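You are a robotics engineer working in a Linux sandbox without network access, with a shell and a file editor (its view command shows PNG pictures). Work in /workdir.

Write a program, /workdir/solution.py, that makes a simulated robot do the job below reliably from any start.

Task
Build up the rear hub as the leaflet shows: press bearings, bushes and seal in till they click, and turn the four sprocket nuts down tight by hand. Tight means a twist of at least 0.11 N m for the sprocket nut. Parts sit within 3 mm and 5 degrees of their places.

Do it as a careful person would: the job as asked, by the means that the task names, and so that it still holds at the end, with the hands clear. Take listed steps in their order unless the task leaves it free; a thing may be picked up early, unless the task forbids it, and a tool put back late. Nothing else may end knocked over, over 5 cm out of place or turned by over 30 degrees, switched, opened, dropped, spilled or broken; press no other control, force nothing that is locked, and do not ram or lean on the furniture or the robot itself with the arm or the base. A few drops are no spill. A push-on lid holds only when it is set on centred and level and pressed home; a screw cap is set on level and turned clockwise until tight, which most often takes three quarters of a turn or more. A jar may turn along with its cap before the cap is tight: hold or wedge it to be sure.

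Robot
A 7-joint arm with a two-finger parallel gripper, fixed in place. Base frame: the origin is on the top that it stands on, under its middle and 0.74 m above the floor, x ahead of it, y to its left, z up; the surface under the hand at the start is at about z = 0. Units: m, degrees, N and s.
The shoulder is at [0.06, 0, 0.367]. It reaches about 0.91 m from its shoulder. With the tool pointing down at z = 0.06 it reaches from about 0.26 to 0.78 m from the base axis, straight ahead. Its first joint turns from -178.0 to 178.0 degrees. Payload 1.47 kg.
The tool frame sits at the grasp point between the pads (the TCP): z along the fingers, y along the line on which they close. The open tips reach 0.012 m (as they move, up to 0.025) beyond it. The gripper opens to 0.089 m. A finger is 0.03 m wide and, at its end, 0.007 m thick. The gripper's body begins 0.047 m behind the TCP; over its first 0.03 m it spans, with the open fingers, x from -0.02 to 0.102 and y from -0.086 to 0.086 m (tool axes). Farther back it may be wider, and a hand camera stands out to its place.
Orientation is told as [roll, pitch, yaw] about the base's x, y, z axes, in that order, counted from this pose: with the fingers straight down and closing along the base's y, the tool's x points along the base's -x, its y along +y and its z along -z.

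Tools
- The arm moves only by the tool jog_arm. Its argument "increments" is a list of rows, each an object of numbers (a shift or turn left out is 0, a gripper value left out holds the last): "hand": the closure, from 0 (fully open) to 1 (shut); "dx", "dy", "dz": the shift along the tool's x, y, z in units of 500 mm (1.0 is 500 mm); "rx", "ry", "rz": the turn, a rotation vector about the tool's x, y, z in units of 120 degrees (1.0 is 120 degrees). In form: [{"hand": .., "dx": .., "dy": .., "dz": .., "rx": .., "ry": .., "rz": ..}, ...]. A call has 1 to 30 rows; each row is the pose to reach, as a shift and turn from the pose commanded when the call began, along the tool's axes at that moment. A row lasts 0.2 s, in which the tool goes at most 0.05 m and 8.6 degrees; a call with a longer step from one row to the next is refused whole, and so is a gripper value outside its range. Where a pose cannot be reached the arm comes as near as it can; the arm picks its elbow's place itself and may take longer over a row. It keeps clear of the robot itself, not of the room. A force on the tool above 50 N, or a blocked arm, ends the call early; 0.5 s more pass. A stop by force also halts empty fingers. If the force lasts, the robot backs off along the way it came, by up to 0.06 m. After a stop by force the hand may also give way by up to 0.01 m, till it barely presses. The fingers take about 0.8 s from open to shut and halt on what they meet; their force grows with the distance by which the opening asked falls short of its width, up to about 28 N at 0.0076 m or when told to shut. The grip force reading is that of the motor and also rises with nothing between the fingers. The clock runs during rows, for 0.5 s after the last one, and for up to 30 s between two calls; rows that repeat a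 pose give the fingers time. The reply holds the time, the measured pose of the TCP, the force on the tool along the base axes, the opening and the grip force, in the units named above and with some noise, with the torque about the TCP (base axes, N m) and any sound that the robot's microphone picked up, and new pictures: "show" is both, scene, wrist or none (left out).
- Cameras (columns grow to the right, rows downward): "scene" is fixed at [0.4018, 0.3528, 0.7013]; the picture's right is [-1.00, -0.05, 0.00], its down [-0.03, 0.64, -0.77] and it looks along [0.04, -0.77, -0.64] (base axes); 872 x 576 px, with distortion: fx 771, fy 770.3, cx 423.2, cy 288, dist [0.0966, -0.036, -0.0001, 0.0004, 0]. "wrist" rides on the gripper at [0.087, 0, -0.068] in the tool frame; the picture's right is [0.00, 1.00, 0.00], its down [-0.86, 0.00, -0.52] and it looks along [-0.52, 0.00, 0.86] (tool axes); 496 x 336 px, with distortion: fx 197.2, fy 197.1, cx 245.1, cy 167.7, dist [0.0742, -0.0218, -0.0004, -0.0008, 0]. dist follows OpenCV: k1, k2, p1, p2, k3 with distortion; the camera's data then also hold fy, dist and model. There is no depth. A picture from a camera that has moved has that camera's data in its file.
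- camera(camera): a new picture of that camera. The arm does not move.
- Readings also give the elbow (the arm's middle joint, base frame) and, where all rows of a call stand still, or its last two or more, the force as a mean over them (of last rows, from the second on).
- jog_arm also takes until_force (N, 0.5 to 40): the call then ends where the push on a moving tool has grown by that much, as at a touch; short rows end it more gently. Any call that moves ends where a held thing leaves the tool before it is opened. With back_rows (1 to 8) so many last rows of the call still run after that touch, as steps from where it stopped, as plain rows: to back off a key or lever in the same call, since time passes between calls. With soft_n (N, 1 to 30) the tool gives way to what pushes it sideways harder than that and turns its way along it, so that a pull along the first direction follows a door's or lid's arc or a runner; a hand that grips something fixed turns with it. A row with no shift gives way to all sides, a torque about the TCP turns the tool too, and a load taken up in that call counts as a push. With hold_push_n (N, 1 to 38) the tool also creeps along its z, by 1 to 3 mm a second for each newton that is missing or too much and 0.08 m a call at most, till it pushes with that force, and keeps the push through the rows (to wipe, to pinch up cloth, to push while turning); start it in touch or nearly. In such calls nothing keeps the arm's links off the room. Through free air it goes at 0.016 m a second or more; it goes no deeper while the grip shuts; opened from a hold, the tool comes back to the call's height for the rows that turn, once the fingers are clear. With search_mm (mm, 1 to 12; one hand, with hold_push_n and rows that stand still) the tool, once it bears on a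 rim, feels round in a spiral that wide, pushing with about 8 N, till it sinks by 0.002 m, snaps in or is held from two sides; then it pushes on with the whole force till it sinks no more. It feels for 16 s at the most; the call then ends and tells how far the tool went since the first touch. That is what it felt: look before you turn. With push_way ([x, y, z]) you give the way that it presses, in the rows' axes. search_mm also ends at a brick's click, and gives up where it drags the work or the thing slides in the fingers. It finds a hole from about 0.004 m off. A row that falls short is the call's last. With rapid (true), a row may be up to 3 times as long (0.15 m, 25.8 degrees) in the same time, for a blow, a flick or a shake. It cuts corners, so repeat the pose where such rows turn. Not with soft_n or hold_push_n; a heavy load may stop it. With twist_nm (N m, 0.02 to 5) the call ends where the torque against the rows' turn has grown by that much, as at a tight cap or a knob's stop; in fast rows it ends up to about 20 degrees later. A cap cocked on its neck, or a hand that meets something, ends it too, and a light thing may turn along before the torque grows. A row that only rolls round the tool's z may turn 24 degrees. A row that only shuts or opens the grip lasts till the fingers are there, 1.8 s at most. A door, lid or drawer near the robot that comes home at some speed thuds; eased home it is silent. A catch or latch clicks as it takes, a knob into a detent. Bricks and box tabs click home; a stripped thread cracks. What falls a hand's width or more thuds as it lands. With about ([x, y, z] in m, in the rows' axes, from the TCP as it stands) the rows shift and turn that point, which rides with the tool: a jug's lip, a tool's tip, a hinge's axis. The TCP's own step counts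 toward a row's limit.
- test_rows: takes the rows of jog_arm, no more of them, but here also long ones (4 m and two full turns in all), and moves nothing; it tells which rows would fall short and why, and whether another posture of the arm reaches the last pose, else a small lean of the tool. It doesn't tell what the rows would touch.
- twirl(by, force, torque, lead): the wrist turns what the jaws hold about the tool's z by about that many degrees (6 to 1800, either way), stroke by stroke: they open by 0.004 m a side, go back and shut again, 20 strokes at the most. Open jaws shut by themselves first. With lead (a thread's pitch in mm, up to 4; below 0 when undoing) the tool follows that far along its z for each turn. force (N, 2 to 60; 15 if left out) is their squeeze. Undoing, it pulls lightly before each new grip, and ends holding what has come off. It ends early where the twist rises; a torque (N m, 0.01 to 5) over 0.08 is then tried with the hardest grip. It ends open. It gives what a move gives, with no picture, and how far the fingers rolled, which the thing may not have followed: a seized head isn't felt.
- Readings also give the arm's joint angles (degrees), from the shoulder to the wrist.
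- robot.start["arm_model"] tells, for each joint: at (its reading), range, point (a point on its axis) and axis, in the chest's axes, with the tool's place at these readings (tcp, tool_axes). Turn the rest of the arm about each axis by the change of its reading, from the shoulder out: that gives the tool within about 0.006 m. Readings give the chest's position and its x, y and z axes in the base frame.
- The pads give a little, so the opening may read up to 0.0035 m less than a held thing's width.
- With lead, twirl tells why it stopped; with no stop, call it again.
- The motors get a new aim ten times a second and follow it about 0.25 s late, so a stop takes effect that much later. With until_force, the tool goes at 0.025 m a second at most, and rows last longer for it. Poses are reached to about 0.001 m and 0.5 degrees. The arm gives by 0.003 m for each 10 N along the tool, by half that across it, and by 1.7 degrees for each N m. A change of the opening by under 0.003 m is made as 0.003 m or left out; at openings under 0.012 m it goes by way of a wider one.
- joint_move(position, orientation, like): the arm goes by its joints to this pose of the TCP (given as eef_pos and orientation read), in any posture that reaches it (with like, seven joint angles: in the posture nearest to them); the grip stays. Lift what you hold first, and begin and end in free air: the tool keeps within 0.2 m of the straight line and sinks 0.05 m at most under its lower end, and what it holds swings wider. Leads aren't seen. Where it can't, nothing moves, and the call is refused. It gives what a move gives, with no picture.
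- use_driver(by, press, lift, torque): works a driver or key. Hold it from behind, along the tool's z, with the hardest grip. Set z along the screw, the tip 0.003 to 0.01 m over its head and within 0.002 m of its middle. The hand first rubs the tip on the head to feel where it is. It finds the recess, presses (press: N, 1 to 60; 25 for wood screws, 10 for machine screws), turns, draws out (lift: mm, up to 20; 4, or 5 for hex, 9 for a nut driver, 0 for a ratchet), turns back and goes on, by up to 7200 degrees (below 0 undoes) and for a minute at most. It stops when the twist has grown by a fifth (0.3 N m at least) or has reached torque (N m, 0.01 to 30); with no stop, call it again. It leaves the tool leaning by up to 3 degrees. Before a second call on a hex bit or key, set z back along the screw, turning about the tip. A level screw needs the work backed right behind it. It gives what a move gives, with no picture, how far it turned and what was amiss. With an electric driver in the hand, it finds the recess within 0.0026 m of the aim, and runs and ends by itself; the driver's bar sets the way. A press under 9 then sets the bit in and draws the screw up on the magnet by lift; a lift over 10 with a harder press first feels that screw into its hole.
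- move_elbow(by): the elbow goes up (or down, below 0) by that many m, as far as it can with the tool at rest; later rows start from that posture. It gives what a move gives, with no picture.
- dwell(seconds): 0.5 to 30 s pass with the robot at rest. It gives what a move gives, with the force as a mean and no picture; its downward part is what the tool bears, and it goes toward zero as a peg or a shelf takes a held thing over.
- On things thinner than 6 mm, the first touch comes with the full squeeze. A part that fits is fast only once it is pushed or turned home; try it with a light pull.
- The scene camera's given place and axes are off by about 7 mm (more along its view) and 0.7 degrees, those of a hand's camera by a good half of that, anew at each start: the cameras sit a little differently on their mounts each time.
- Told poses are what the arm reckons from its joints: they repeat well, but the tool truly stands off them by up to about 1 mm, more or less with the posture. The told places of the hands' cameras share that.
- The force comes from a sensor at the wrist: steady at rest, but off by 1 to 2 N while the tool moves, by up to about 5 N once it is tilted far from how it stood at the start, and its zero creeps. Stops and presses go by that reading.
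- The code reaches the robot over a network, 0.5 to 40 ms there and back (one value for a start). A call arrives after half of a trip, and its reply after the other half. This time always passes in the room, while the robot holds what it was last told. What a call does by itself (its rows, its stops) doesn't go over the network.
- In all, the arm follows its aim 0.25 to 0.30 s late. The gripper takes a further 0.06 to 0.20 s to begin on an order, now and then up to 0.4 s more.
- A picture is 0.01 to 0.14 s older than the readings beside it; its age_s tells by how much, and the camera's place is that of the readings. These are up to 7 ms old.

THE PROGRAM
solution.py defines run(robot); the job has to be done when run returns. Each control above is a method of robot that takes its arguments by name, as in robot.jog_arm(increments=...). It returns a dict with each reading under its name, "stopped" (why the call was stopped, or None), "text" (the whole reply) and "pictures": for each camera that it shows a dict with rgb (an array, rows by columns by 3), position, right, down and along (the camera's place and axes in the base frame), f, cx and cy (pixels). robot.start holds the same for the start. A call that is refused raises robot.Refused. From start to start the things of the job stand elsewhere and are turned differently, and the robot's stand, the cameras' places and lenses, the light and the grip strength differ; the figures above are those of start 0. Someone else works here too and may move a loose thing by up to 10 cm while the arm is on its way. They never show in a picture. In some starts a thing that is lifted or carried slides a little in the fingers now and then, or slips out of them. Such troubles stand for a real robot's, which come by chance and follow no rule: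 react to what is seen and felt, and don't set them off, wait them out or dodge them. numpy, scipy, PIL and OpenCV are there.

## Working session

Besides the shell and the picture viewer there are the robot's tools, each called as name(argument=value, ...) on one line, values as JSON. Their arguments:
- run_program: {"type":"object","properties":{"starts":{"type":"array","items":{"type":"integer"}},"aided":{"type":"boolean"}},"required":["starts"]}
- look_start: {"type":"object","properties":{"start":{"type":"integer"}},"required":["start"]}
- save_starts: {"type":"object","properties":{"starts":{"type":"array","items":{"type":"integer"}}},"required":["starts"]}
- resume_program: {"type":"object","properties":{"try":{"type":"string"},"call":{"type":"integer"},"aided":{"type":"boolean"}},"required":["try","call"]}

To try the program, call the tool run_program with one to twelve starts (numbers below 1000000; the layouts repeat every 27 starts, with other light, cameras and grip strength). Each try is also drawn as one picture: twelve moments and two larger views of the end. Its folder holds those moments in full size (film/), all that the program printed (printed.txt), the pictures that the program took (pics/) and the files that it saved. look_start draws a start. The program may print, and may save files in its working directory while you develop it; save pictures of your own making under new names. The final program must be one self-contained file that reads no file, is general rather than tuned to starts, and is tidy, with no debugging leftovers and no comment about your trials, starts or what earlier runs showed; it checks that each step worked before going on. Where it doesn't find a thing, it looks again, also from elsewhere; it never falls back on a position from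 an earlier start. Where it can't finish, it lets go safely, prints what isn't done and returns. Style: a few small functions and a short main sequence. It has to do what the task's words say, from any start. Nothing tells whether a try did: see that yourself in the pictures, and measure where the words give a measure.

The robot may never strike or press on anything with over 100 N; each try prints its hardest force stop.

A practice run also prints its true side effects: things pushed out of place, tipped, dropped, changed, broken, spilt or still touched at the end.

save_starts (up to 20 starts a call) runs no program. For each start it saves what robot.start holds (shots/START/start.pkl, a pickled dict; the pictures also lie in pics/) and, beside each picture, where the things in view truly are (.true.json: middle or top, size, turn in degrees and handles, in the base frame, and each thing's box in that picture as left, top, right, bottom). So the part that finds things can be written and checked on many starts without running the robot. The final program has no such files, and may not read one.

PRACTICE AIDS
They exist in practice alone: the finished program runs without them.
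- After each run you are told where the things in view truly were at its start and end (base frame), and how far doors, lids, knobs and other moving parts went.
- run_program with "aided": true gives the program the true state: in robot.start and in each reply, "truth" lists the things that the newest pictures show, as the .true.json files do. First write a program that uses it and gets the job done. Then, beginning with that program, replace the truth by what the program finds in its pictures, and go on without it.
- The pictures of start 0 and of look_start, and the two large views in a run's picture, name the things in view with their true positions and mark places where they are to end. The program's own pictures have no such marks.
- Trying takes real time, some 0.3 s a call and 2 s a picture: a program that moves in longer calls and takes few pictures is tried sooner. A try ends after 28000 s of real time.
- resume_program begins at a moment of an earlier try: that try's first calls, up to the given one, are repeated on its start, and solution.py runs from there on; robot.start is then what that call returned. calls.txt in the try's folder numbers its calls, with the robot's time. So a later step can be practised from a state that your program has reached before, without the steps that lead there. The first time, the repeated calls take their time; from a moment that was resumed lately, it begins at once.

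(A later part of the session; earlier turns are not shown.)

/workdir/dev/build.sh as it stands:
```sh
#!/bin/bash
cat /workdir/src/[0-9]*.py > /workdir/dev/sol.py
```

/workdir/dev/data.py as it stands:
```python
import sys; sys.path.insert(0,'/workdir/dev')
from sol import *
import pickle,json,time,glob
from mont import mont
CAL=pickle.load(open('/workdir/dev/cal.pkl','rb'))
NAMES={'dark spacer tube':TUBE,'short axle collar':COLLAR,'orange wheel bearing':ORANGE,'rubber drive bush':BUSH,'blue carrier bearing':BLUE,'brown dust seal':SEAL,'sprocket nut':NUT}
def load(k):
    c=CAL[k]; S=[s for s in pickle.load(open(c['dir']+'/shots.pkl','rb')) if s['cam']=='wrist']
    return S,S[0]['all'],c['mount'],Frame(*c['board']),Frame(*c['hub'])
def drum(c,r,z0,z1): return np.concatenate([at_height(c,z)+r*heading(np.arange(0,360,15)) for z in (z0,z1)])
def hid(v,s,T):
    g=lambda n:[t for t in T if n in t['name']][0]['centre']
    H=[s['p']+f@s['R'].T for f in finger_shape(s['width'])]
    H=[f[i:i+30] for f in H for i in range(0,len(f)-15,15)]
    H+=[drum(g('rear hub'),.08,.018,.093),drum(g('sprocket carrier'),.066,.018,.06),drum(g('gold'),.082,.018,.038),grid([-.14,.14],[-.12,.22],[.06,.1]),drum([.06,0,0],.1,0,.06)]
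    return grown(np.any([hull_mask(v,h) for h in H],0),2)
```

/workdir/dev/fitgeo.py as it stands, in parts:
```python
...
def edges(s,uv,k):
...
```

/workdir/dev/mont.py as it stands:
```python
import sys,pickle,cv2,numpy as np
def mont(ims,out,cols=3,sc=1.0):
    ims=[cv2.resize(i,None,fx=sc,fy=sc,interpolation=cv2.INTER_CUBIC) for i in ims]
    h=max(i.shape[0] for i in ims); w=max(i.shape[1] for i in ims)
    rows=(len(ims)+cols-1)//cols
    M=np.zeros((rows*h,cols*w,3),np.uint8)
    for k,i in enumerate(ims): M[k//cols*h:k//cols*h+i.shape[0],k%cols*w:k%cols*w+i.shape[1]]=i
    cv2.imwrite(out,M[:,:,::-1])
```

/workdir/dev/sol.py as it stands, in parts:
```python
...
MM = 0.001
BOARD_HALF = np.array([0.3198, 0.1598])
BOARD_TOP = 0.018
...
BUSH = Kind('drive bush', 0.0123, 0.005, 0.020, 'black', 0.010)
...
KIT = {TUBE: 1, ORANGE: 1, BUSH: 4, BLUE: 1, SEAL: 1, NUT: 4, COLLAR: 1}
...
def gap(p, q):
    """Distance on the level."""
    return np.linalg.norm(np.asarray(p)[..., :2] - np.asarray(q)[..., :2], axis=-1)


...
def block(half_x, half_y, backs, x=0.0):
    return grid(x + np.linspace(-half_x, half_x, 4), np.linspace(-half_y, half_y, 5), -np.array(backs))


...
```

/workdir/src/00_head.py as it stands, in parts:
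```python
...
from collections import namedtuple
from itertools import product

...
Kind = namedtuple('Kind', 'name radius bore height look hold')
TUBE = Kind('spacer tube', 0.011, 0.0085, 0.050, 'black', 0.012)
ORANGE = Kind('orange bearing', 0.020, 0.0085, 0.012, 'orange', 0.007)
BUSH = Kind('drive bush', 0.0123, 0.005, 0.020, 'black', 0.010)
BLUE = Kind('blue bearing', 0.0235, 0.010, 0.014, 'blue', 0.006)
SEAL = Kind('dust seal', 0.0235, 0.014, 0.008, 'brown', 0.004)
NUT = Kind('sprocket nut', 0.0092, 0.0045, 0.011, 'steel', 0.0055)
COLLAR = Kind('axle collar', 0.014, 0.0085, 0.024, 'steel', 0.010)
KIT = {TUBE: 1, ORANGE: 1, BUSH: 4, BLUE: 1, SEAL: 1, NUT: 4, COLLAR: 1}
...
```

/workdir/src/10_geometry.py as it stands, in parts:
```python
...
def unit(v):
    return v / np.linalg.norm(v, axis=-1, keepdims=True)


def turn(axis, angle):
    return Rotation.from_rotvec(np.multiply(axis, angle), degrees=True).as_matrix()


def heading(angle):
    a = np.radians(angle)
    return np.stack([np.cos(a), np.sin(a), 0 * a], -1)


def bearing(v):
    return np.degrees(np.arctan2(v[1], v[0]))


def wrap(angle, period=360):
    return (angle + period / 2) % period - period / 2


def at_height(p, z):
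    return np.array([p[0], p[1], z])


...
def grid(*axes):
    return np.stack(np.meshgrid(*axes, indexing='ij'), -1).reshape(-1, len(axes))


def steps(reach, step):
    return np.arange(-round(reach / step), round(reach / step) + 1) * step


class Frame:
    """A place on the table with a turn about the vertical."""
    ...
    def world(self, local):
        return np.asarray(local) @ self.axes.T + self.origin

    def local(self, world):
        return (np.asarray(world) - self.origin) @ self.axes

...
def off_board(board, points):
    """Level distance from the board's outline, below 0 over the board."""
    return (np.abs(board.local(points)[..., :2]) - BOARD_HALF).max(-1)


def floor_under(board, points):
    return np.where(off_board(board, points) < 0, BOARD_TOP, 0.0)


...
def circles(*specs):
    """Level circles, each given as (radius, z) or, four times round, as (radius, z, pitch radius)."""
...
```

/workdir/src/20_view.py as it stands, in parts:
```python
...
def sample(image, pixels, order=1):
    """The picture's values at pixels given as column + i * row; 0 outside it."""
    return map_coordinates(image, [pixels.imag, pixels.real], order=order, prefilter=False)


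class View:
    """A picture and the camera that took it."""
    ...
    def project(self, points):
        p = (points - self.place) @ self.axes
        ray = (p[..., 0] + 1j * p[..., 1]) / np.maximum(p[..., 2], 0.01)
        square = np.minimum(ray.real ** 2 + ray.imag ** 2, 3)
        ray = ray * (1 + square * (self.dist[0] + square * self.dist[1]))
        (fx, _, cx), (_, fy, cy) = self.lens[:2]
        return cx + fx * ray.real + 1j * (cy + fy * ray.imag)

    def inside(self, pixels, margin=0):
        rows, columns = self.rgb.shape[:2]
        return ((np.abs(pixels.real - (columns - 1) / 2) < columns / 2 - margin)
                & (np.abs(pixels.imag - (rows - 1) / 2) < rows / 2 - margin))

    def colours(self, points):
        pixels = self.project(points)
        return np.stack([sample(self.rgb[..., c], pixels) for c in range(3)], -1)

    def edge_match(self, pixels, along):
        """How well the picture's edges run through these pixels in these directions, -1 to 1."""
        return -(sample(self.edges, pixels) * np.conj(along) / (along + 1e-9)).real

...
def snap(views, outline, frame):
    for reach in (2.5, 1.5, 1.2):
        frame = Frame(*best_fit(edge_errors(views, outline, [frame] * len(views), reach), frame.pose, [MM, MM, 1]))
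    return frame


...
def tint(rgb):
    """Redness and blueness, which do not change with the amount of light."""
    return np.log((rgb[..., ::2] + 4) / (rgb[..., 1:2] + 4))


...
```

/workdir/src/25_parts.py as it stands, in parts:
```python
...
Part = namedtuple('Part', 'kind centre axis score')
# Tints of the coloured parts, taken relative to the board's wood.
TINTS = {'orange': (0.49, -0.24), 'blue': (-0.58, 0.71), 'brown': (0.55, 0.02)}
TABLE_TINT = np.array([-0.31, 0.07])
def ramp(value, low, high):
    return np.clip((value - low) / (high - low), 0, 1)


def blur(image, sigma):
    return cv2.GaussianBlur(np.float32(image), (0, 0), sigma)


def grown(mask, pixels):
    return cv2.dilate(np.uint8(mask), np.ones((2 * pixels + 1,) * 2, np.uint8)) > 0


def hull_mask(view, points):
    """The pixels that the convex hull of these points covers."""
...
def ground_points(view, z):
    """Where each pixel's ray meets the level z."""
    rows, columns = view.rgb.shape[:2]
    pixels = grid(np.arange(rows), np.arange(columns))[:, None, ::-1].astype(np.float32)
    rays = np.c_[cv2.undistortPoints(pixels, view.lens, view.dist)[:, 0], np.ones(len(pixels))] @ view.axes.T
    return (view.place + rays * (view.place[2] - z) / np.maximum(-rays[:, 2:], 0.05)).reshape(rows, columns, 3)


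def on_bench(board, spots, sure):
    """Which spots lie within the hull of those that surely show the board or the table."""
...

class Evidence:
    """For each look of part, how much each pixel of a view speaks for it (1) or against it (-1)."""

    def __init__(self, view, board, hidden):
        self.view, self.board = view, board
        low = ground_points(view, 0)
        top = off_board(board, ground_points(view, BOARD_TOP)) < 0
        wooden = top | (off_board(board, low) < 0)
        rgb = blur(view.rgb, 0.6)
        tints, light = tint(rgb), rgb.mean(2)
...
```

```bash
cd /workdir/src; python - <<'E'
s=open('25_parts.py').read()
a=s.index("class Evidence:")
s=s[:a]+'''def usual_light(light, mask):
    """The brightness of the masked surface round each pixel."""
    overall = np.median(light[mask]) if mask.any() else 130
    return (cv2.blur(light * mask, (61, 61)) + 0.02 * overall) / (cv2.blur(np.float32(mask), (61, 61)) + 0.02)


def look_maps(view, board, hidden):
    """For each look of part, how much each pixel speaks for it (1) or against it (-1); and which tell."""
    low = ground_points(view, 0)
    top = off_board(board, ground_points(view, BOARD_TOP)) < 0
    wooden = top | (off_board(board, low) < 0)
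    rgb = blur(view.rgb, 0.6)
    tints, light = tint(rgb), rgb.mean(2)
    tints -= np.median(tints[top & ~hidden], 0) if (top & ~hidden).sum() > 500 else WOOD_TINT
    green = (np.linalg.norm(tints - TABLE_TINT, axis=2) < 0.08) & ~hidden & (off_board(board, low) < 0.2)
    known = ~grown(hidden | ~on_bench(board, low, ~grown(~green, 1) | wooden), 1)

    near_wood = blur(wooden, 2)
    greenness = np.clip(tints @ TABLE_TINT / (TABLE_TINT @ TABLE_TINT),
                        ramp(near_wood, 0.4, 0), ramp(near_wood, 1, 0.6))
    oddness = np.linalg.norm(tints - greenness[..., None] * TABLE_TINT, axis=2)
    plain = (oddness < 0.05) & known
    to_wood = light / usual_light(light, plain & top)
    to_ground = np.where(wooden, to_wood, light / usual_light(light, plain & ~wooden))
    odd = ramp(oddness, 0.04, 0.12)
    away = {look: np.linalg.norm(tints - tone, axis=2) for look, tone in TINTS.items()}
    nearest = np.min(list(away.values()), 0)
    like = {look: ramp(d, 0.4, 0.25) * ramp(d - nearest, 0.08, 0) for look, d in away.items()}
    grey = odd * like.pop('grey')
    shaded = np.where(top, 0.42, 0.25) * ramp(to_ground, 0.85, 0.6)
    maps = {look: np.maximum(share, 0.6 * grey) for look, share in like.items()}
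    maps['steel'] = np.maximum(grey, shaded) * (0.75 + 0.25 * ramp(to_wood, 0.3, 0.45))
    maps['black'] = np.maximum(np.maximum(grey, shaded), top * ramp(to_wood, 0.55, 0.35)) * ramp(to_wood, 0.8, 0.5)
    return {look: np.float32((2 * share - 1) * known) for look, share in maps.items()}, np.float32(known)


def rims(kind, centres, axes, eye):
    """As seen from the eye: the outline of a ring at each of these poses, and its near face's two edges."""
    to_eye = eye - centres
    height = (to_eye * axes).sum(1, keepdims=True)
    side = to_eye - height * axes + 1e-9
    up, front = np.where(height < 0, -axes, axes), unit(side)
    half = np.arccos(np.minimum(kind.radius / np.linalg.norm(side, axis=1, keepdims=True), 1))
    face_shows = np.abs(height) > kind.height / 2

    def arc(start, end, count, radius, level):
        angles = (start + (end - start) * np.linspace(0, 1, count))[..., None]
        return ((centres + level * kind.height * up)[:, None]
                + radius * (np.cos(angles) * front[:, None] + np.sin(angles) * np.cross(up, front)[:, None]))

    far = arc(-half, half, 11, kind.radius, -0.5)
    near = arc(half, np.where(face_shows, 2 * np.pi - half, -half), 15, kind.radius, 0.5)
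    share = np.linspace(0.2, 1, 5)[:, None]
    outline = np.concatenate([far, far[:, -1:] + share[:-1] * (near[:, :1] - far[:, -1:]),
                              near, near[:, -1:] + share * (far[:, :1] - near[:, -1:])], 1)
    return outline, arc(-half, half, 9, kind.radius, 0.5), arc(0 * half, 2 * np.pi, 15, kind.bore, 0.5), face_shows[:, 0]


def clipped_by_board(board, points, eye):
    """Moves the points that the board hides to its edge; also tells which those are."""
    through = board.local(eye + (points - eye) * (eye[2] - BOARD_TOP) / (eye[2] - points[..., 2:]))
    beyond = np.abs(through[..., :2]) - BOARD_HALF
    hidden = (points[..., 2] < BOARD_TOP - MM) & (beyond.max(-1) < 0)
    through[..., :2] -= np.sign(through[..., :2]) * beyond * (beyond == beyond.max(-1, keepdims=True))
    return np.where(hidden[..., None], board.world(through), points), hidden


class Evidence:
    """What one wrist picture tells of small parts."""

    def __init__(self, view, board, hidden):
        self.view, self.board = view, board
        self.maps, self.known = look_maps(view, board, hidden)
        self.forget(hidden)

    def forget(self, mask):
        """Takes pixels that something else explains out of the account."""
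        self.known[mask] = 0
        self.maps = {look: image * self.known for look, image in self.maps.items()}
        self.sums = {look: image.cumsum(1) - image / 2 for look, image in self.maps.items()}

    def within(self, look, loops):
        """The sum of a look's map within each closed loop of pixels, by Green's theorem."""
        last = self.known.shape[1] - 1
        middle, rise = (loops[:, 1:] + loops[:, :-1]) / 2, np.diff(loops.imag)
        rim, axis = (sample(self.sums[look], np.clip(column, 0, last) + 1j * middle.imag)
                     for column in (middle.real, middle.real.mean(1, keepdims=True)))
        return ((rim - axis) * rise).sum(1) * np.sign((middle.real * rise).sum(1))

    def along(self, lines, weight=1):
        """The length of each line of pixels that runs on edges."""
        middle, step = (lines[:, 1:] + lines[:, :-1]) / 2, np.diff(lines)
        return (self.view.edge_match(middle, step) * np.abs(step) * sample(self.known, middle) * weight).sum(1)

    def support(self, kind, centres, axes):
        """How much of the picture (square mm) a part at each of these poses explains."""
        view = self.view
        outline, face, bore, face_shows = rims(kind, centres, axes, view.place)
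        outline, hidden = clipped_by_board(self.board, outline, view.place)
        outline, face, bore = view.project(outline), view.project(face), view.project(bore)
        pixel = np.maximum((centres - view.place) @ view.axes[:, 2], 0.05) / view.lens[0, 0] / MM
        area = self.within(kind.look, outline) - face_shows * self.within(kind.look, bore)
        length = self.along(outline, ~hidden[:, 1:]) + face_shows * (self.along(face) + 1.5 * self.along(bore))
        return area * pixel ** 2 + EDGE_WORTH * length * pixel

    def sight(self, centres):
        """How well this picture shows these spots, 0 to 1."""
        pixels = self.view.project(centres[:, None] + 0.012 * heading(np.arange(0, 360, 45)))
        return sample(self.known, pixels).mean(1) * ramp(np.linalg.norm(centres - self.view.place, axis=1), 0.45, 0.15)


EDGE_WORTH = 2.0


def resting(kind, board, poses):
    """Centres and axes of a part at rest; a pose is x, y, and the bearing and tilt of its axis."""
    tilt = np.radians(poses[:, 3])
    axes = np.sin(tilt)[:, None] * heading(poses[:, 2]) + np.cos(tilt)[:, None] * Z
    centres = np.c_[poses[:, :2], kind.radius * np.abs(np.sin(tilt)) + kind.height / 2 * np.abs(np.cos(tilt))]
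    leaning = poses[:, 3] % 90 != 0
    centres[:, 2] += BOARD_TOP * (~leaning & (off_board(board, centres) < 0.002))
    return centres, axes


def pose_scores(evidence, kind, poses, weights):
    """The pictures' support for each pose, less what speaks against it being at rest so."""
    board = evidence[0].board
    centres, axes = resting(kind, board, poses)
    score = sum(w * e.support(kind, centres, axes) for e, w in zip(evidence, weights))
    across = np.cross(axes, heading(poses[:, 2] + 90))
    ring = heading(np.arange(0, 360, 30)) * kind.radius
    ring = ring[:, :1] * across[:, None] + ring[:, 1:2] * np.cross(axes, across)[:, None]
    body = np.concatenate([(centres + level * kind.height * axes)[:, None] + ring for level in (-0.5, 0, 0.5)], 1)
    clear = np.maximum(off_board(board, body), body[..., 2] - BOARD_TOP).min(1) / MM
    leaning = poses[:, 3] % 90 != 0
    return score - 15 * np.maximum(-clear - 1, 0) ** 2 - leaning * (40 + 15 * np.maximum(clear - 2, 0) ** 2)


def climb(score, pose, stride):
    """Pattern search for the best pose near this one."""
    moves = grid(*[[0, -1, 1] if s else [0] for s in stride]) * stride
    for _ in range(30):
        scores = score(pose + moves)
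        pose = pose + moves[scores.argmax()]
        if scores.argmax() == 0:
            moves = moves / 2
            if moves[:, 0].max() < 0.2 * MM:
                break
    return scores.max(), pose


def fit_part(evidence, kinds, spot, reach=0.008):
    """The kind and pose that best explain what the pictures show round a spot; None if they do not show it."""
    board = evidence[0].board
    weights = np.array([e.sight(spot[None])[0] for e in evidence])
    best = [i for i in np.argsort(-weights)[:4] if weights[i] > 0.15 * weights.max()]
    if not best:
        return None
    evidence, weights = [evidence[i] for i in best], weights[best] / weights[best].sum()
    postures = [([0], [0], [2 * MM, 2 * MM, 0, 0]), (range(0, 180, 20), [90], [2 * MM, 2 * MM, 10, 0])]
    if -0.01 < off_board(board, spot) < 0.035:
        postures.append((range(0, 360, 45), [37], [2 * MM, 2 * MM, 14, 8]))
    seeds = []
    for kind, (bearings, tilts, stride) in product(kinds, postures):
        poses = grid(spot[0] + steps(reach, 0.004), spot[1] + steps(reach, 0.004), bearings, tilts)
        scores = pose_scores(evidence, kind, poses, weights)
        seeds.append((scores.max(), kind, poses[scores.argmax()], stride))
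    fits = [(*climb(lambda poses: pose_scores(evidence, kind, poses, weights), pose, stride), kind)
            for _, kind, pose, stride in sorted(seeds, key=lambda seed: -seed[0])[:4]]
    score, pose, kind = max(fits, key=lambda fit: fit[0])
    centres, axes = resting(kind, board, pose[None])
    return Part(kind, centres[0], axes[0], score)


def likely_spots(evidence, look, spots):
    """The spots where the pictures agree on a blob of this look, the clearest first."""
    sights = np.array([e.sight(spots) for e in evidence])
    blobs = np.array([sample(blur(np.maximum(e.maps[look], 0), 3.5), e.view.project(spots)) for e in evidence])
    strength = (blobs * sights).sum(0) / (sights.sum(0) + 0.1)
    peaks = []
    while strength.max() > 0.15 and len(peaks) < 25:
        peaks.append(spots[strength.argmax()])
        strength[gap(spots, peaks[-1]) < 0.016] = 0
    return peaks


def cover(view, part):
    return grown(hull_mask(view, rims(part.kind, part.centre[None], part.axis[None], view.place)[0][0]), 1)


def find_parts(evidence, kinds, spots):
    """All parts of these kinds that the pictures show among these spots."""
    board = evidence[0].board
    spots = spots + np.outer(floor_under(board, spots) + 0.011, Z)
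    parts = []
    for looks in (['blue'], ['orange'], ['brown'], ['black', 'steel']):
        choice = [kind for kind in kinds if kind.look in looks]
        if not choice:
            continue
        for spot in likely_spots(evidence, looks[-1], spots):
            if any(gap(spot, part.centre) < part.kind.radius + 0.005 for part in parts):
                continue
            part = fit_part(evidence, choice, spot, 0.008 if len(looks) > 1 else 0.02)
            if part and part.score > SURE:
                parts.append(part)
                for e in evidence:
                    e.forget(cover(e.view, part))
    return parts


SURE = 60


'''
s=s.replace("TINTS = {'orange'","WOOD_TINT = np.array([0.11, -0.22])\nTINTS = {'grey': (-0.1, 0.19), 'orange'")
open('25_parts.py','w').write(s)
s=open('../dev/data.py').read()
s=s.replace("drum([.06,0,0],.1,0,.06)]","drum([.02,0.02,0],.135,0,.06),s['p']+block(.03,.045,[.045,.06])@s['R'].T]")
open('../dev/data.py','w').write(s)
E
cd ../dev; ./build.sh; cat >> data.py <<'E'
def tilt_of(p): return np.degrees(np.arccos(min(1,abs(p.axis[2]))))
def crop(v,c,part=None,txt='',n=50,sc=3):
    u=v.project(np.array(c)); im=cv2.getRectSubPix(v.rgb.astype(np.uint8),(n,n),(u.real,u.imag)); im=cv2.resize(im,None,fx=sc,fy=sc,interpolation=cv2.INTER_CUBIC)
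    if part is not None:
        o,f,b,fs=rims(part.kind,part.centre[None],part.axis[None],v.place)
        for L in (o,f,b) if fs[0] else (o,):
            for q in (v.project(L[0])-u)*sc+(n*sc-1)/2*(1+1j): cv2.circle(im,(int(round(q.real)),int(round(q.imag))),0,(255,0,255),-1)
    cv2.putText(im,txt,(2,12),0,0.42,(255,255,0),1); return im
E
cat > t_parts.py <<'E'
from data import *
ims=[]; errs=[]
for k in ([int(a) for a in sys.argv[1:]] or CAL):
    S,T,m,b,hub=load(k); t=time.time()
    E=[]
    for s in S:
        if s['tag']=='survey': v=View(s,m); E.append(Evidence(v,b,hid(v,s,T)))
    spots=b.world(grid(steps(.42,.003),steps(.2,.003)-.05,[0]))
    P=find_parts(E,list(KIT),spots); used=set(); msg=[]; lo=1e9
    for tr in T:
        K=NAMES.get(tr['name'])
        if not K: continue
        c=np.array(tr['centre']); d=[gap(p.centre,c) for p in P]; i=int(np.argmin(d)); p=P[i]; tt=min(tr['tilt'],180-tr['tilt'])
        bad=None
        if d[i]>.015: bad='MISS %s t%d'%(K.name[-4:],tt); p=None
        else:
            used.add(i); lo=min(lo,p.score)
            if p.kind!=K or abs(tilt_of(p)-tt)>12 or d[i]>.003: bad='%s t%d>%s t%d d%.0f s%d'%(K.name[-4:],tt,p.kind.name[-4:],tilt_of(p),d[i]*1e3,p.score)
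            else: errs.append(d[i])
        if bad:
            msg.append(bad)
            for e in sorted(E,key=lambda e:np.linalg.norm(e.view.place-c))[:2]: ims.append(crop(e.view,c,p,'%d %s'%(k,bad)))
    for i,p in enumerate(P):
        if i not in used:
            msg.append('FALSE %s s%d %s'%(p.kind.name[-4:],p.score,b.local(p.centre)[:2].round(2))); e=max(E,key=lambda e:e.sight(p.centre[None]+.0)[0]+e.view.inside(e.view.project(p.centre))); ims.append(crop(e.view,p.centre,p,'%d false %d'%(k,p.score)))
    print(k,'%.1fs lo %d'%(time.time()-t,lo),msg,flush=True)
print(np.percentile(errs,[50,90,99])*1e3)
if ims: mont(ims[:120],'/workdir/v/a.png',12)
E
python t_parts.py
```

```text
1 3.2s lo 96 ['llar t90>seal t90 d11 s96', 'FALSE llar s530 [-0.17  0.15]', 'FALSE llar s251 [-0.14  0.16]']
2 3.5s lo 251 ['tube t0>bush t90 d7 s251']
3 3.3s lo 61 ['llar t90>ring t90 d11 s91', 'bush t90>ring t78 d6 s61', 'MISS bush t0', 'FALSE bush s557 [ 0.33 -0.11]']
5 2.8s lo 263 []
0 4.8s lo 281 ['bush t0>bush t90 d5 s332', 'FALSE  nut s228 [ 0.3  -0.17]']
10 2.8s lo 240 []
11 3.4s lo 104 ['llar t90>ring t90 d12 s104', 'FALSE llar s798 [0.27 0.16]']
12 3.3s lo 91 ['llar t90>seal t90 d11 s91', 'FALSE llar s1034 [-0.12  0.16]', 'FALSE bush s328 [ 0.07 -0.06]']
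13 3.0s lo 189 []
17 3.2s lo 181 []
18 3.2s lo 84 ['llar t90>ring t90 d11 s84']
20 3.6s lo 142 ['llar t90>ring t90 d13 s142', 'FALSE llar s1035 [-0.13  0.16]', 'FALSE llar s156 [-0.13  0.16]']
29 3.7s lo 275 ['tube t0>bush t90 d5 s275']
4 3.0s lo 229 ['tube t90>ring t90 d4 s297']
6 3.4s lo 100 ['llar t90>ring t90 d13 s100', 'bush t26>bush t90 d1 s664']
8 2.5s lo 200 []
[0.83524252 1.56478897 2.0588903 ]
```

View /workdir/v/a.png

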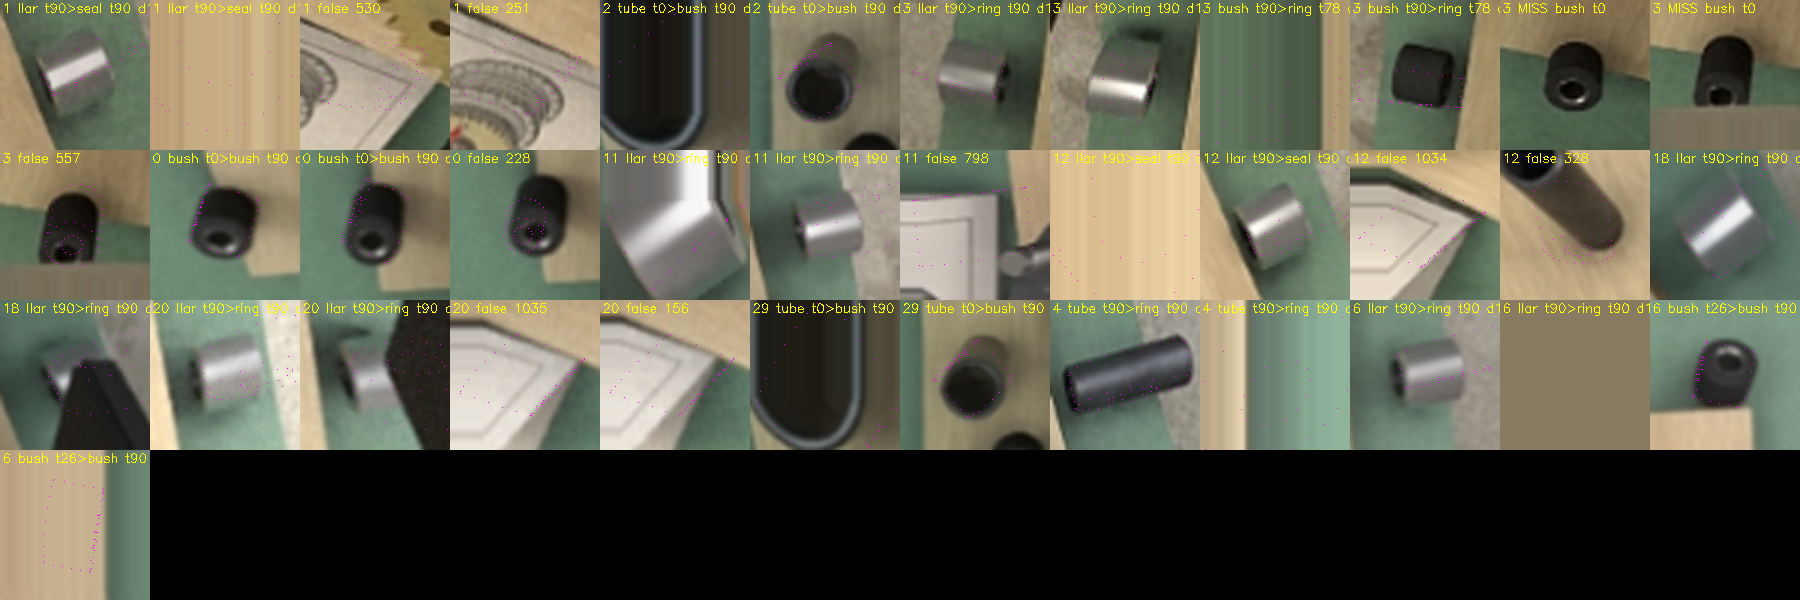

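```bash
cd /workdir/dev; cat >> data.py <<'E'
def truth(k):
    T=json.load(open(f'/workdir/shots/{k}/pics/000_scene.true.json'))['things']
    g=lambda n:[t for t in T if n in t['name']][0]
    s,c=np.array(g('gold')['centre']),np.array(g('sprocket carrier')['centre'])
    yaw=bearing(c-s)-np.degrees(np.arctan2(.025,.435)); o=s-turn(Z,yaw)@[-.215,.05,0]
    return T,Frame(o[0],o[1],yaw)
E
cat > /tmp/a.py <<'E'
import sys; sys.path.insert(0,'/workdir/dev')
from data import *
for k in range(27):
    T,b=truth(k); r=[]
    for t in T:
        K=NAMES.get(t['name'])
        if K and off_board(b,np.array(t['centre']))>-0.006:
            l=b.local(t['centre']); r.append('%s t%d z%d o%d (%d,%d) y%d r%d'%(K.name.split()[-1],t['tilt'],t['centre'][2]*1e3,off_board(b,np.array(t['centre']))*1e3,l[0]*1e3,l[1]*1e3,wrap(t['yaw']-b.yaw),gap(t['centre'],[.06,0])*100))
    print(k,len(T),'; '.join(r))
E
python /tmp/a.py
```

```text
0 16 collar t0 z12 o15 (-155,-175) y-45 r66; bush t90 z12 o57 (174,-217) y-10 r34; bush t0 z28 o-1 (273,-158) y-75 r23; seal t33 z15 o10 (330,-56) y-43 r18
1 16 tube t0 z25 o12 (164,-172) y127 r64; collar t90 z14 o18 (-14,-178) y-179 r48; bush t0 z10 o41 (361,-147) y-124 r83; seal t44 z18 o5 (325,6) y164 r77
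2 16 collar t0 z30 o-2 (-204,-157) y147 r71; bush t32 z14 o15 (198,-175) y84 r31; bush t90 z12 o41 (361,-115) y166 r14
3 16 collar t90 z14 o28 (-106,-188) y-3 r63; bush t0 z28 o-1 (45,-158) y16 r47; bush t90 z12 o18 (103,-178) y179 r42; bush t0 z28 o0 (319,-116) y-130 r20; nut t90 z9 o5 (-191,-165) y-177 r70
4 16 tube t90 z11 o35 (142,-195) y-1 r59; collar t90 z14 o27 (-112,-187) y175 r37; bush t0 z10 o13 (333,-152) y-135 r76; nut t0 z24 o-4 (-220,-155) y-142 r26
5 16 bush t90 z12 o23 (343,-148) y-88 r83; seal t39 z17 o7 (327,-3) y-93 r81; nut t0 z24 o-2 (-46,-157) y-138 r44
6 16 collar t90 z14 o35 (130,-195) y-174 r60; bush t0 z28 o-4 (203,-154) y132 r66; bush t26 z14 o15 (335,-150) y78 r79; seal t31 z15 o13 (333,-15) y-149 r79; nut t0 z6 o11 (-149,-171) y96 r32; nut t0 z6 o12 (-65,-172) y-54 r40
7 16 tube t0 z43 o-3 (-182,-156) y-158 r36; bush t0 z28 o0 (284,-159) y172 r78; nut t0 z6 o14 (-140,-174) y-36 r40
8 16 bush t90 z12 o52 (141,-212) y-46 r60; bush t180 z10 o41 (211,-201) y-36 r67; bush t0 z10 o38 (358,-144) y113 r81
9 16 bush t0 z28 o-4 (222,-155) y-83 r70; nut t0 z6 o12 (-162,-172) y-174 r36
10 16 bush t90 z12 o23 (189,-183) y0 r62; bush t0 z28 o-1 (223,-158) y-91 r64; bush t0 z10 o31 (350,-99) y-100 r76; nut t180 z6 o30 (-26,-190) y-137 r42
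11 16 tube t0 z43 o-1 (33,-158) y149 r50; collar t90 z14 o32 (-98,-192) y177 r39; bush t0 z10 o40 (360,-158) y-13 r82; seal t39 z17 o8 (328,-35) y-46 r77; nut t90 z9 o6 (-239,-166) y177 r25; nut t0 z24 o-3 (-140,-156) y106 r33; nut t180 z6 o34 (-10,-193) y-97 r47
12 16 collar t90 z14 o17 (3,-177) y3 r54; bush t180 z10 o44 (54,-204) y145 r59; bush t0 z10 o14 (159,-174) y-65 r68; bush t180 z10 o38 (292,-198) y-52 r81; seal t0 z22 o-1 (318,-38) y-51 r80; nut t0 z6 o10 (-207,-170) y-98 r35; nut t90 z9 o6 (-45,-165) y-179 r49
13 16 bush t0 z28 o-1 (318,-139) y48 r75; seal t33 z15 o11 (331,-2) y-45 r74; nut t90 z9 o7 (-259,-167) y176 r28
14 16 collar t90 z14 o18 (39,-178) y0 r57; bush t0 z10 o13 (126,-173) y-126 r65
15 16 tube t0 z25 o14 (146,-174) y5 r63; collar t0 z12 o13 (-193,-173) y-2 r32; bush t0 z10 o23 (343,-132) y-164 r81; seal t0 z4 o28 (348,-30) y-61 r80
16 16 bush t0 z28 o0 (142,-158) y81 r60; bush t90 z12 o8 (327,-167) y-119 r79
17 16 collar t0 z30 o-3 (89,-156) y93 r57; bush t0 z28 o-2 (205,-156) y-58 r69; bush t0 z10 o16 (336,-116) y80 r80; nut t90 z9 o7 (-265,-167) y-38 r28; nut t180 z6 o34 (-149,-193) y-62 r38
18 16 collar t90 z14 o35 (-167,-195) y0 r40; bush t0 z10 o18 (32,-178) y-69 r57; bush t0 z28 o-5 (83,-154) y-95 r61; bush t0 z28 o-3 (315,-125) y-14 r83; seal t46 z19 o4 (324,-58) y-127 r83; nut t0 z24 o-5 (-50,-153) y157 r49
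19 16 collar t90 z14 o27 (-195,-187) y0 r29; bush t0 z10 o19 (339,-101) y-130 r79; nut t0 z24 o-4 (-103,-155) y69 r36
20 16 collar t90 z14 o25 (168,-185) y2 r63; bush t180 z10 o39 (259,-199) y178 r72; nut t90 z9 o9 (-135,-169) y-176 r34
21 16 nut t90 z9 o6 (-134,-166) y179 r64
22 16 collar t0 z30 o-5 (-146,-154) y-153 r32; bush t0 z10 o14 (132,-174) y82 r59; bush t90 z12 o56 (172,-216) y-43 r64; seal t0 z4 o24 (344,-35) y-139 r79
23 16 collar t90 z14 o34 (143,-194) y178 r59; bush t0 z10 o44 (364,-102) y144 r79; seal t0 z4 o60 (380,-41) y123 r80; nut t180 z6 o28 (-176,-188) y33 r30
24 16 bush t0 z28 o-1 (158,-158) y53 r63; bush t90 z12 o23 (238,-183) y-2 r72; seal t0 z4 o31 (351,-61) y142 r80; nut t180 z6 o29 (-203,-188) y151 r33; nut t180 z6 o33 (-157,-193) y-159 r37
25 16 collar t0 z12 o14 (-25,-174) y-43 r44; bush t0 z10 o13 (201,-173) y5 r66; bush t0 z10 o40 (360,-129) y178 r81
26 16 bush t0 z28 o-3 (81,-156) y-87 r59; bush t0 z28 o-3 (316,-145) y22 r81; nut t180 z6 o28 (-202,-187) y146 r35; nut t0 z6 o10 (-143,-169) y-118 r39; nut t0 z6 o13 (-95,-173) y-146 r44
```

```bash
cd /workdir/src; python - <<'E'
s=open('25_parts.py').read()
s=s.replace("face_shows * self.within(kind.look, bore)","face_shows * np.minimum(self.within(kind.look, bore), 0)")
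s=s.replace("np.maximum(share, 0.6 * grey)","np.maximum(share, 0.5 * grey)")
a=s.index("def resting(")
s=s[:a]+'''def resting(kind, poses):
    """Centres and axes of a part at rest; a pose is x, y, the floor's z, and the bearing and tilt of its axis."""
    tilt = np.radians(poses[:, 4:])
    axes = np.sin(tilt) * heading(poses[:, 3]) + np.cos(tilt) * Z
    return poses[:, :3] + Z * (kind.radius * np.abs(np.sin(tilt)) + kind.height / 2 * np.abs(np.cos(tilt))), axes


def pose_scores(evidence, weights, kind, poses):
    """The pictures' support for each pose, less what speaks against the part resting so."""
    board = evidence[0].board
    centres, axes = resting(kind, poses)
    support = sum(w * e.support(kind, centres, axes) for e, w in zip(evidence, weights))
    level = heading(poses[:, 3] + 90)
    ring = heading(np.arange(0, 360, 30)) * kind.radius
    ring = ring[:, :1] * level[:, None] + ring[:, 1:2] * np.cross(axes, level)[:, None]
    body = np.concatenate([(centres + share * kind.height * axes)[:, None] + ring for share in (-0.5, 0, 0.5)], 1)
    clear = np.maximum(off_board(board, body), body[..., 2] - BOARD_TOP).min(1) / MM
    overhang = (poses[:, 2] > 0) * off_board(board, centres) / MM
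    leaning = poses[:, 4] % 90 != 0
    wrong = np.maximum([-clear - 1, overhang - 1, leaning * (clear - 2)], 0)
    return support - 15 * (wrong ** 2).sum(0) - 40 * leaning


def climb(score, pose, stride):
    """Pattern search for the best pose near this one."""
    moves = grid(*[[0, -1, 1] if s else [0] for s in stride]) * stride
    for _ in range(30):
        scores = score(pose + moves)
        pose = pose + moves[scores.argmax()]
        if scores.argmax() == 0:
            moves = moves / 2
            if moves[:, 0].max() < 0.2 * MM:
                break
    return scores.max(), pose


def postures(board, spot):
    """The ways a part may rest near a spot: floor, bearings, tilt, and the search's strides in these two."""
    edge = off_board(board, spot)
    floors = [z for z, there in ((0, edge > -0.025), (BOARD_TOP, edge < 0.025)) if there]
    ways = [(z, [0], 0, [0, 0]) for z in floors] + [(z, range(0, 180, 20), 90, [10, 0]) for z in floors]
    return ways + [(0, range(0, 360, 45), 37, [14, 8])] * int(abs(edge - 0.01) < 0.035)


def fit_part(evidence, kinds, spot):
    """The kind and pose that best explain what the pictures show round a spot; None if nothing does."""
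    sights = np.array([e.sight(spot[None])[0] for e in evidence])
    best = [i for i in np.argsort(-sights)[:4] if sights[i] > 0.15 * sights.max()]
    if not best:
        return None
    evidence, weights = [evidence[i] for i in best], sights[best] / sights[best].sum()
    ray = spot - evidence[0].view.place
    seeds = []
    for kind, (floor, bearings, tilt, stride) in product(kinds, postures(evidence[0].board, spot)):
        height = resting(kind, np.array([[0, 0, floor, 0, tilt]]))[0][0, 2]
        x, y, _ = spot + ray * (height - spot[2]) / ray[2]
        shifts = steps(0.8, 0.27) * max(kind.radius, kind.height / 2)
        poses = grid(x + shifts, y + shifts, [floor], bearings, [tilt])
        score = partial(pose_scores, evidence, weights, kind)
        scores = score(poses)
        seeds.append((scores.max(), kind, score, poses[scores.argmax()], [2 * MM, 2 * MM, 0, *stride]))
    fits = [(*climb(*seed[2:]), seed[1]) for seed in sorted(seeds, key=lambda seed: -seed[0])[:5]]
    score, pose, kind = max(fits, key=lambda fit: fit[0])
    centres, axes = resting(kind, pose[None])
    part = Part(kind, centres[0], axes[0], score / (4 * kind.radius ** 2 / MM ** 2))
    alone = sum(w * e.surroundings(part) for e, w in zip(evidence, weights)) < 0.1
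    return part if alone and part.score > 0.2 else None


def likely_spots(evidence, look, spots):
    """The spots where the pictures agree on a blob of this look, the clearest first."""
    sights = np.array([e.sight(spots) for e in evidence])
    blobs = np.array([sample(blur(np.maximum(e.maps[look], 0), 3.5), e.view.project(spots)) for e in evidence])
    strength = (blobs * sights).sum(0) / (sights.sum(0) + 0.1)
    peaks = []
    while strength.max() > 0.13 and len(peaks) < 25:
        peaks.append(spots[strength.argmax()])
        strength[gap(spots, peaks[-1]) < 0.016] = 0
    return peaks


def find_parts(evidence, spots):
    """All small parts that the pictures show among these spots."""
    spots = spots + np.outer(floor_under(evidence[0].board, spots) + 0.011, Z)
    parts = []
    for looks in (['blue'], ['orange'], ['brown'], ['black', 'steel']):
        for spot in likely_spots(evidence, looks[-1], spots):
            if all(gap(spot, part.centre) > part.kind.radius + 0.005 for part in parts):
                part = fit_part(evidence, [kind for kind in KIT if kind.look in looks], spot)
                if part:
                    parts.append(part)
                    for e in evidence:
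                        e.forget(grown(hull_mask(e.view, e.outline(part)), 1))
    return parts


'''
s=s.replace('''    def sight(self''','''    def outline(self, part):
        return rims(part.kind, part.centre[None], part.axis[None], self.view.place)[0][0]

    def surroundings(self, part):
        """How much the pixels just outside a part look like it, -1 to 1."""
        outline = self.outline(part)
        return sample(self.maps[part.kind.look], self.view.project(outline + 0.005 * unit(outline - part.centre))).mean()

    def sight(self''')
open('25_parts.py','w').write(s)
s=open('00_head.py').read()
s=s.replace("from itertools","from functools import partial\nfrom itertools")
open('00_head.py','w').write(s)
s=open('../dev/t_parts.py').read()
s=s.replace("find_parts(E,list(KIT),spots)","find_parts(E,spots)").replace("steps(.2,.003)-.05","steps(.19,.003)-.06").replace("p.score","(p.score*100)").replace("key=lambda e:np.linalg.norm(e.view.place-c)","key=lambda e:np.linalg.norm(e.view.place-c)-e.view.inside(e.view.project(c),10)")
open('../dev/t_parts.py','w').write(s)
E
cd ../dev; sed -i 's/cv2.circle(im,(int(round(q.real)),int(round(q.imag))),0,/cv2.circle(im,(int(round(q.real)),int(round(q.imag))),1,/' data.py; ./build.sh; python t_parts.py
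```

```text
1 4.0s lo 34 []
2 4.7s lo 36 ['bush t32>bush t90 d1 s110']
3 4.4s lo 46 []
5 3.7s lo 31 []
0 6.1s lo 37 []
10 5.0s lo 33 []
11 6.0s lo 30 []
12 4.0s lo 35 ['bush t0>tube t90 d12 s73']
13 4.6s lo 44 []
17 5.2s lo 40 []
18 4.3s lo 39 []
20 4.4s lo 27 []
29 4.3s lo 42 []
4 3.8s lo 47 ['tube t90>tube t90 d9 s133']
6 5.4s lo 28 []
8 3.9s lo 31 []
[0.84930482 1.57521014 2.09776727]
```

View /workdir/v/a.png

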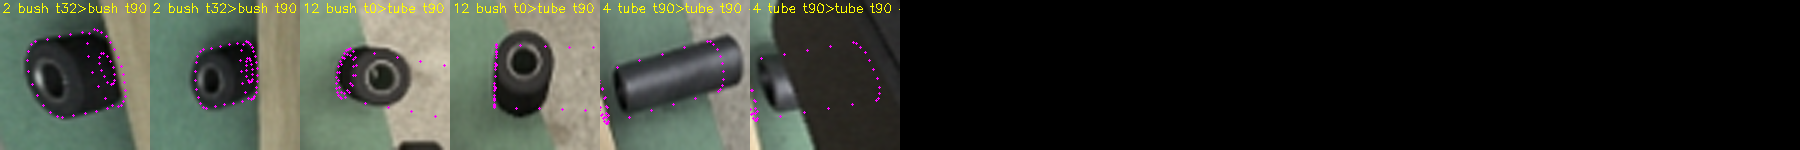

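```bash
cd /workdir/src; python - <<'E'
s=open('25_parts.py').read()
s=s.replace('''    known = ~grown(hidden | ~on_bench(board, low, ~grown(~green, 1) | wooden), 1)
''','''    bench = ~grown(~on_bench(board, low, ~grown(~green, 1) | wooden), 1)
''').replace("plain = (oddness < 0.05) & known","plain = (oddness < 0.05) & bench & ~hidden")
s=s.replace('''    return {look: np.float32((2 * share - 1) * known) for look, share in maps.items()}, np.float32(known)
''','''    maps = {look: np.float32((2 * share - 1) * bench) for look, share in maps.items()}
    maps['black'] += ~bench * (0.3 - 1.3 * ramp(to_wood, 0.45, 0.75))
    return maps
''').replace("(1) or against it (-1); and which tell.","(1) or against it (-1).")
s=s.replace("self.maps, self.known = look_maps(view, board, hidden)","self.maps, self.known = look_maps(view, board, hidden), np.ones(hidden.shape, np.float32)")
open('25_parts.py','w').write(s)
E
cd ../dev; ./build.sh; cat > /tmp/a.py <<'E'
import sys; sys.path.insert(0,'/workdir/dev')
from data import *
from collections import defaultdict
D=defaultdict(list); rr=np.arange(2,27,.5)
for k in CAL:
    S,T,m,b,hub=load(k)
    for s in S:
        if not s['tag'].startswith('near'): continue
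        v=View(s,m)
        for t in T:
            K=NAMES.get(t['name'])
            if K and t['tilt']in(0,180):
                c=np.array(t['centre'])+Z*K.height/2; u=v.project(c)
                if abs(u-(248+150j))>110 or np.linalg.norm(c-v.place)>.21: continue
                f=snap([v],circles((K.bore if K not in(BUSH,) else K.radius,c[2]),(K.radius,c[2])),Frame(c[0],c[1],0))
                if gap(f.origin,c)>.002: continue
                D[K.name].append([np.median(v.colours(at_height(f.origin,c[2])+r*MM*heading(np.arange(0,360,10))).mean(1)) for r in rr])
np.set_printoptions(linewidth=250,precision=0,suppress=True)
print(rr*10)
for n,d in D.items(): print(n,len(d)); print(np.mean(d,0))
E
python /tmp/a.py
```

```text
[ 20.  25.  30.  35.  40.  45.  50.  55.  60.  65.  70.  75.  80.  85.  90.  95. 100. 105. 110. 115. 120. 125. 130. 135. 140. 145. 150. 155. 160. 165. 170. 175. 180. 185. 190. 195. 200. 205. 210. 215. 220. 225. 230. 235. 240. 245. 250. 255. 260.
 265.]
spacer tube 10
[ 15.  15.  15.  15.  15.  15.  15.  15.  16.  16.  17.  19.  24.  37.  53.  63.  63.  66.  87. 103. 106. 107. 108. 109. 110. 111. 112. 113. 113. 113. 113. 113. 113. 115. 116. 116. 117. 118. 119. 120. 120. 120. 120. 120. 120. 121. 121. 121. 121.
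 121.]
drive bush 58
[ 27.  27.  27.  27.  29.  33.  46.  68.  90.  96.  81.  55.  46.  45.  45.  44.  44.  43.  41.  42.  56.  82. 100. 106. 107. 108. 109. 110. 111. 112. 114. 114. 115. 116. 117. 118. 119. 120. 120. 121. 122. 122. 123. 123. 124. 124. 124. 124. 125.
 125.]
axle collar 8
[ 36.  36.  36.  37.  37.  38.  39.  40.  40.  41.  43.  48.  61.  85. 112. 132. 139. 140. 140. 139. 138. 134. 124. 114. 107. 103. 103. 103. 102. 102. 102. 103. 103. 104. 104. 104. 106. 106. 107. 108. 108. 109. 109. 110. 110. 110. 110. 111. 111.
 111.]
sprocket nut 47
[ 33.  32.  32.  32.  34.  44.  64.  90. 106. 110. 111. 110. 108. 105. 101.  98.  98.  99. 100. 102. 103. 105. 106. 108. 109. 111. 112. 113. 115. 116. 117. 118. 119. 119. 120. 121. 122. 122. 123. 123. 123. 124. 124. 125. 125. 125. 126. 126. 126.
 126.]
orange bearing 7
[ 54.  54.  54.  55.  55.  55.  55.  56.  56.  55.  56.  61.  73.  96. 121. 139. 146. 141. 129. 116. 111. 109. 109. 109. 109. 109. 109. 109. 110. 111. 114. 125. 136. 139. 131. 119. 111. 106. 104. 104. 105. 107. 109. 111. 113. 115. 117. 119. 121.
 122.]
blue bearing 7
[ 58.  58.  58.  59.  59.  59.  60.  60.  60.  61.  62.  63.  64.  65.  69.  83. 114. 150. 174. 181. 175. 154. 127. 110. 107. 107. 108. 109. 109. 109. 109. 108. 108. 108. 107. 106. 110. 125. 154. 174. 171. 153. 134. 124. 124. 125. 125. 125. 126.
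 127.]
dust seal 3
[100. 100.  99.  98.  98.  97.  95.  95.  95.  94.  92.  91.  88.  86.  84.  82.  80.  78.  76.  75.  76.  74.  70.  58.  51.  55.  59.  66.  70.  72.  73.  72.  72.  72.  73.  73.  73.  73.  72.  71.  67.  64.  66.  78.  91. 103. 109. 112. 113.
 114.]
```

```bash
cd /workdir/dev; sed -i "s/'spacer tube', 0.011, 0.0085/'spacer tube', 0.011, 0.0087/; s/'drive bush', 0.0123, 0.005,/'drive bush', 0.0123, 0.0073,/; s/0.0092, 0.0045/0.0092, 0.0051/; s/0.014, 0.0085/0.014, 0.0086/" ../src/00_head.py; ./build.sh; cat > t_near.py <<'E'
from data import *
from collections import defaultdict
ims=[]; errs=defaultdict(list); sc=defaultdict(list); rng=np.random.default_rng(0)
for k in ([int(a) for a in sys.argv[1:]] or CAL):
    S,T,m,b,hub=load(k); G=defaultdict(list)
    for s in S:
        if s['tag'].startswith('near'):
            v=View(s,m); i=min((abs(v.project(np.array(t['centre']))-(248+168j)),i) for i,t in enumerate(T) if t['name']==s['tag'][5:])[1]
            G[i].append(Evidence(v,b,hid(v,s,T)))
    for i,E in G.items():
        tr=T[i]; K=NAMES[tr['name']]; c=np.array(tr['centre']); tt=min(tr['tilt'],180-tr['tilt'])
        p=fit_part(E,[q for q in KIT if q.look==K.look or {q.look,K.look}=={'black','steel'}],c+rng.normal(size=3)*[.003,.003,0])
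        bad=p is None or p.kind!=K or abs(tilt_of(p)-tt)>10 or gap(p.centre,c)>.0025
        if p: errs[K.name,tt>0].append(gap(p.centre,c)*1e3); sc[K.name,tt>0].append(p.score)
        txt='%d %s%d'%(k,K.name[-4:],tt)+('>none' if p is None else '>%s%d d%.0f'%(p.kind.name[-1:],tilt_of(p),gap(p.centre,c)*1e3))
        if bad: print(txt)
        if bad or tt>0: ims+=[crop(e.view,c,p,('!' if bad else '')+txt) for e in E]
for n in errs: print(n,len(errs[n]),np.percentile(errs[n],[50,100]).round(1),np.percentile(sc[n],[0,50]).round(2))
if ims: mont(ims[:120],'/workdir/v/a.png',12)
E
python t_parts.py; python t_near.py
```

```text
1 3.9s lo 34 []
2 4.7s lo 36 []
3 4.6s lo 46 []
5 3.8s lo 31 []
0 5.6s lo 37 []
10 4.5s lo 33 []
11 5.4s lo 30 []
12 4.0s lo 36 []
13 4.5s lo 44 []
17 5.3s lo 40 []
18 4.2s lo 39 []
20 4.2s lo 27 []
29 4.4s lo 42 ['FALSE tube s21 [ 0.34 -0.11]']
4 4.1s lo 47 ['FALSE tube s22 [ 0.14 -0.19]']
6 5.4s lo 29 ['bush t26>bush t0 d0 s129', 'FALSE  nut s20 [-0.06 -0.17]']
8 3.9s lo 31 []
[0.83967662 1.48200458 2.09771469]
1 seal44>l27 d0
5 seal39>l27 d2
11 seal39>l29 d3
13 bush0>e90 d13
29 bush0>e90 d18
('dust seal', True) 7 [0.9 2.6] [0.44 0.68]
('axle collar', True) 8 [0.9 1.2] [0.74 0.97]
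('spacer tube', False) 2 [0.9 1.1] [1.14 1.51]
('drive bush', True) 7 [0.9 1.4] [1.02 1.13]
('sprocket nut', False) 13 [0.7 1.3] [0.82 0.99]
('axle collar', False) 3 [1.  1.6] [0.66 0.72]
('sprocket nut', True) 6 [1.1 1.8] [0.58 0.68]
('orange bearing', False) 2 [1.3 1.5] [0.34 0.4 ]
('drive bush', False) 20 [ 1.  17.8] [0.87 1.25]
('blue bearing', False) 2 [1.3 2. ] [0.39 0.4 ]
('spacer tube', True) 1 [1. 1.] [2.1 2.1]
('dust seal', False) 1 [0.6 0.6] [0.73 0.73]
```

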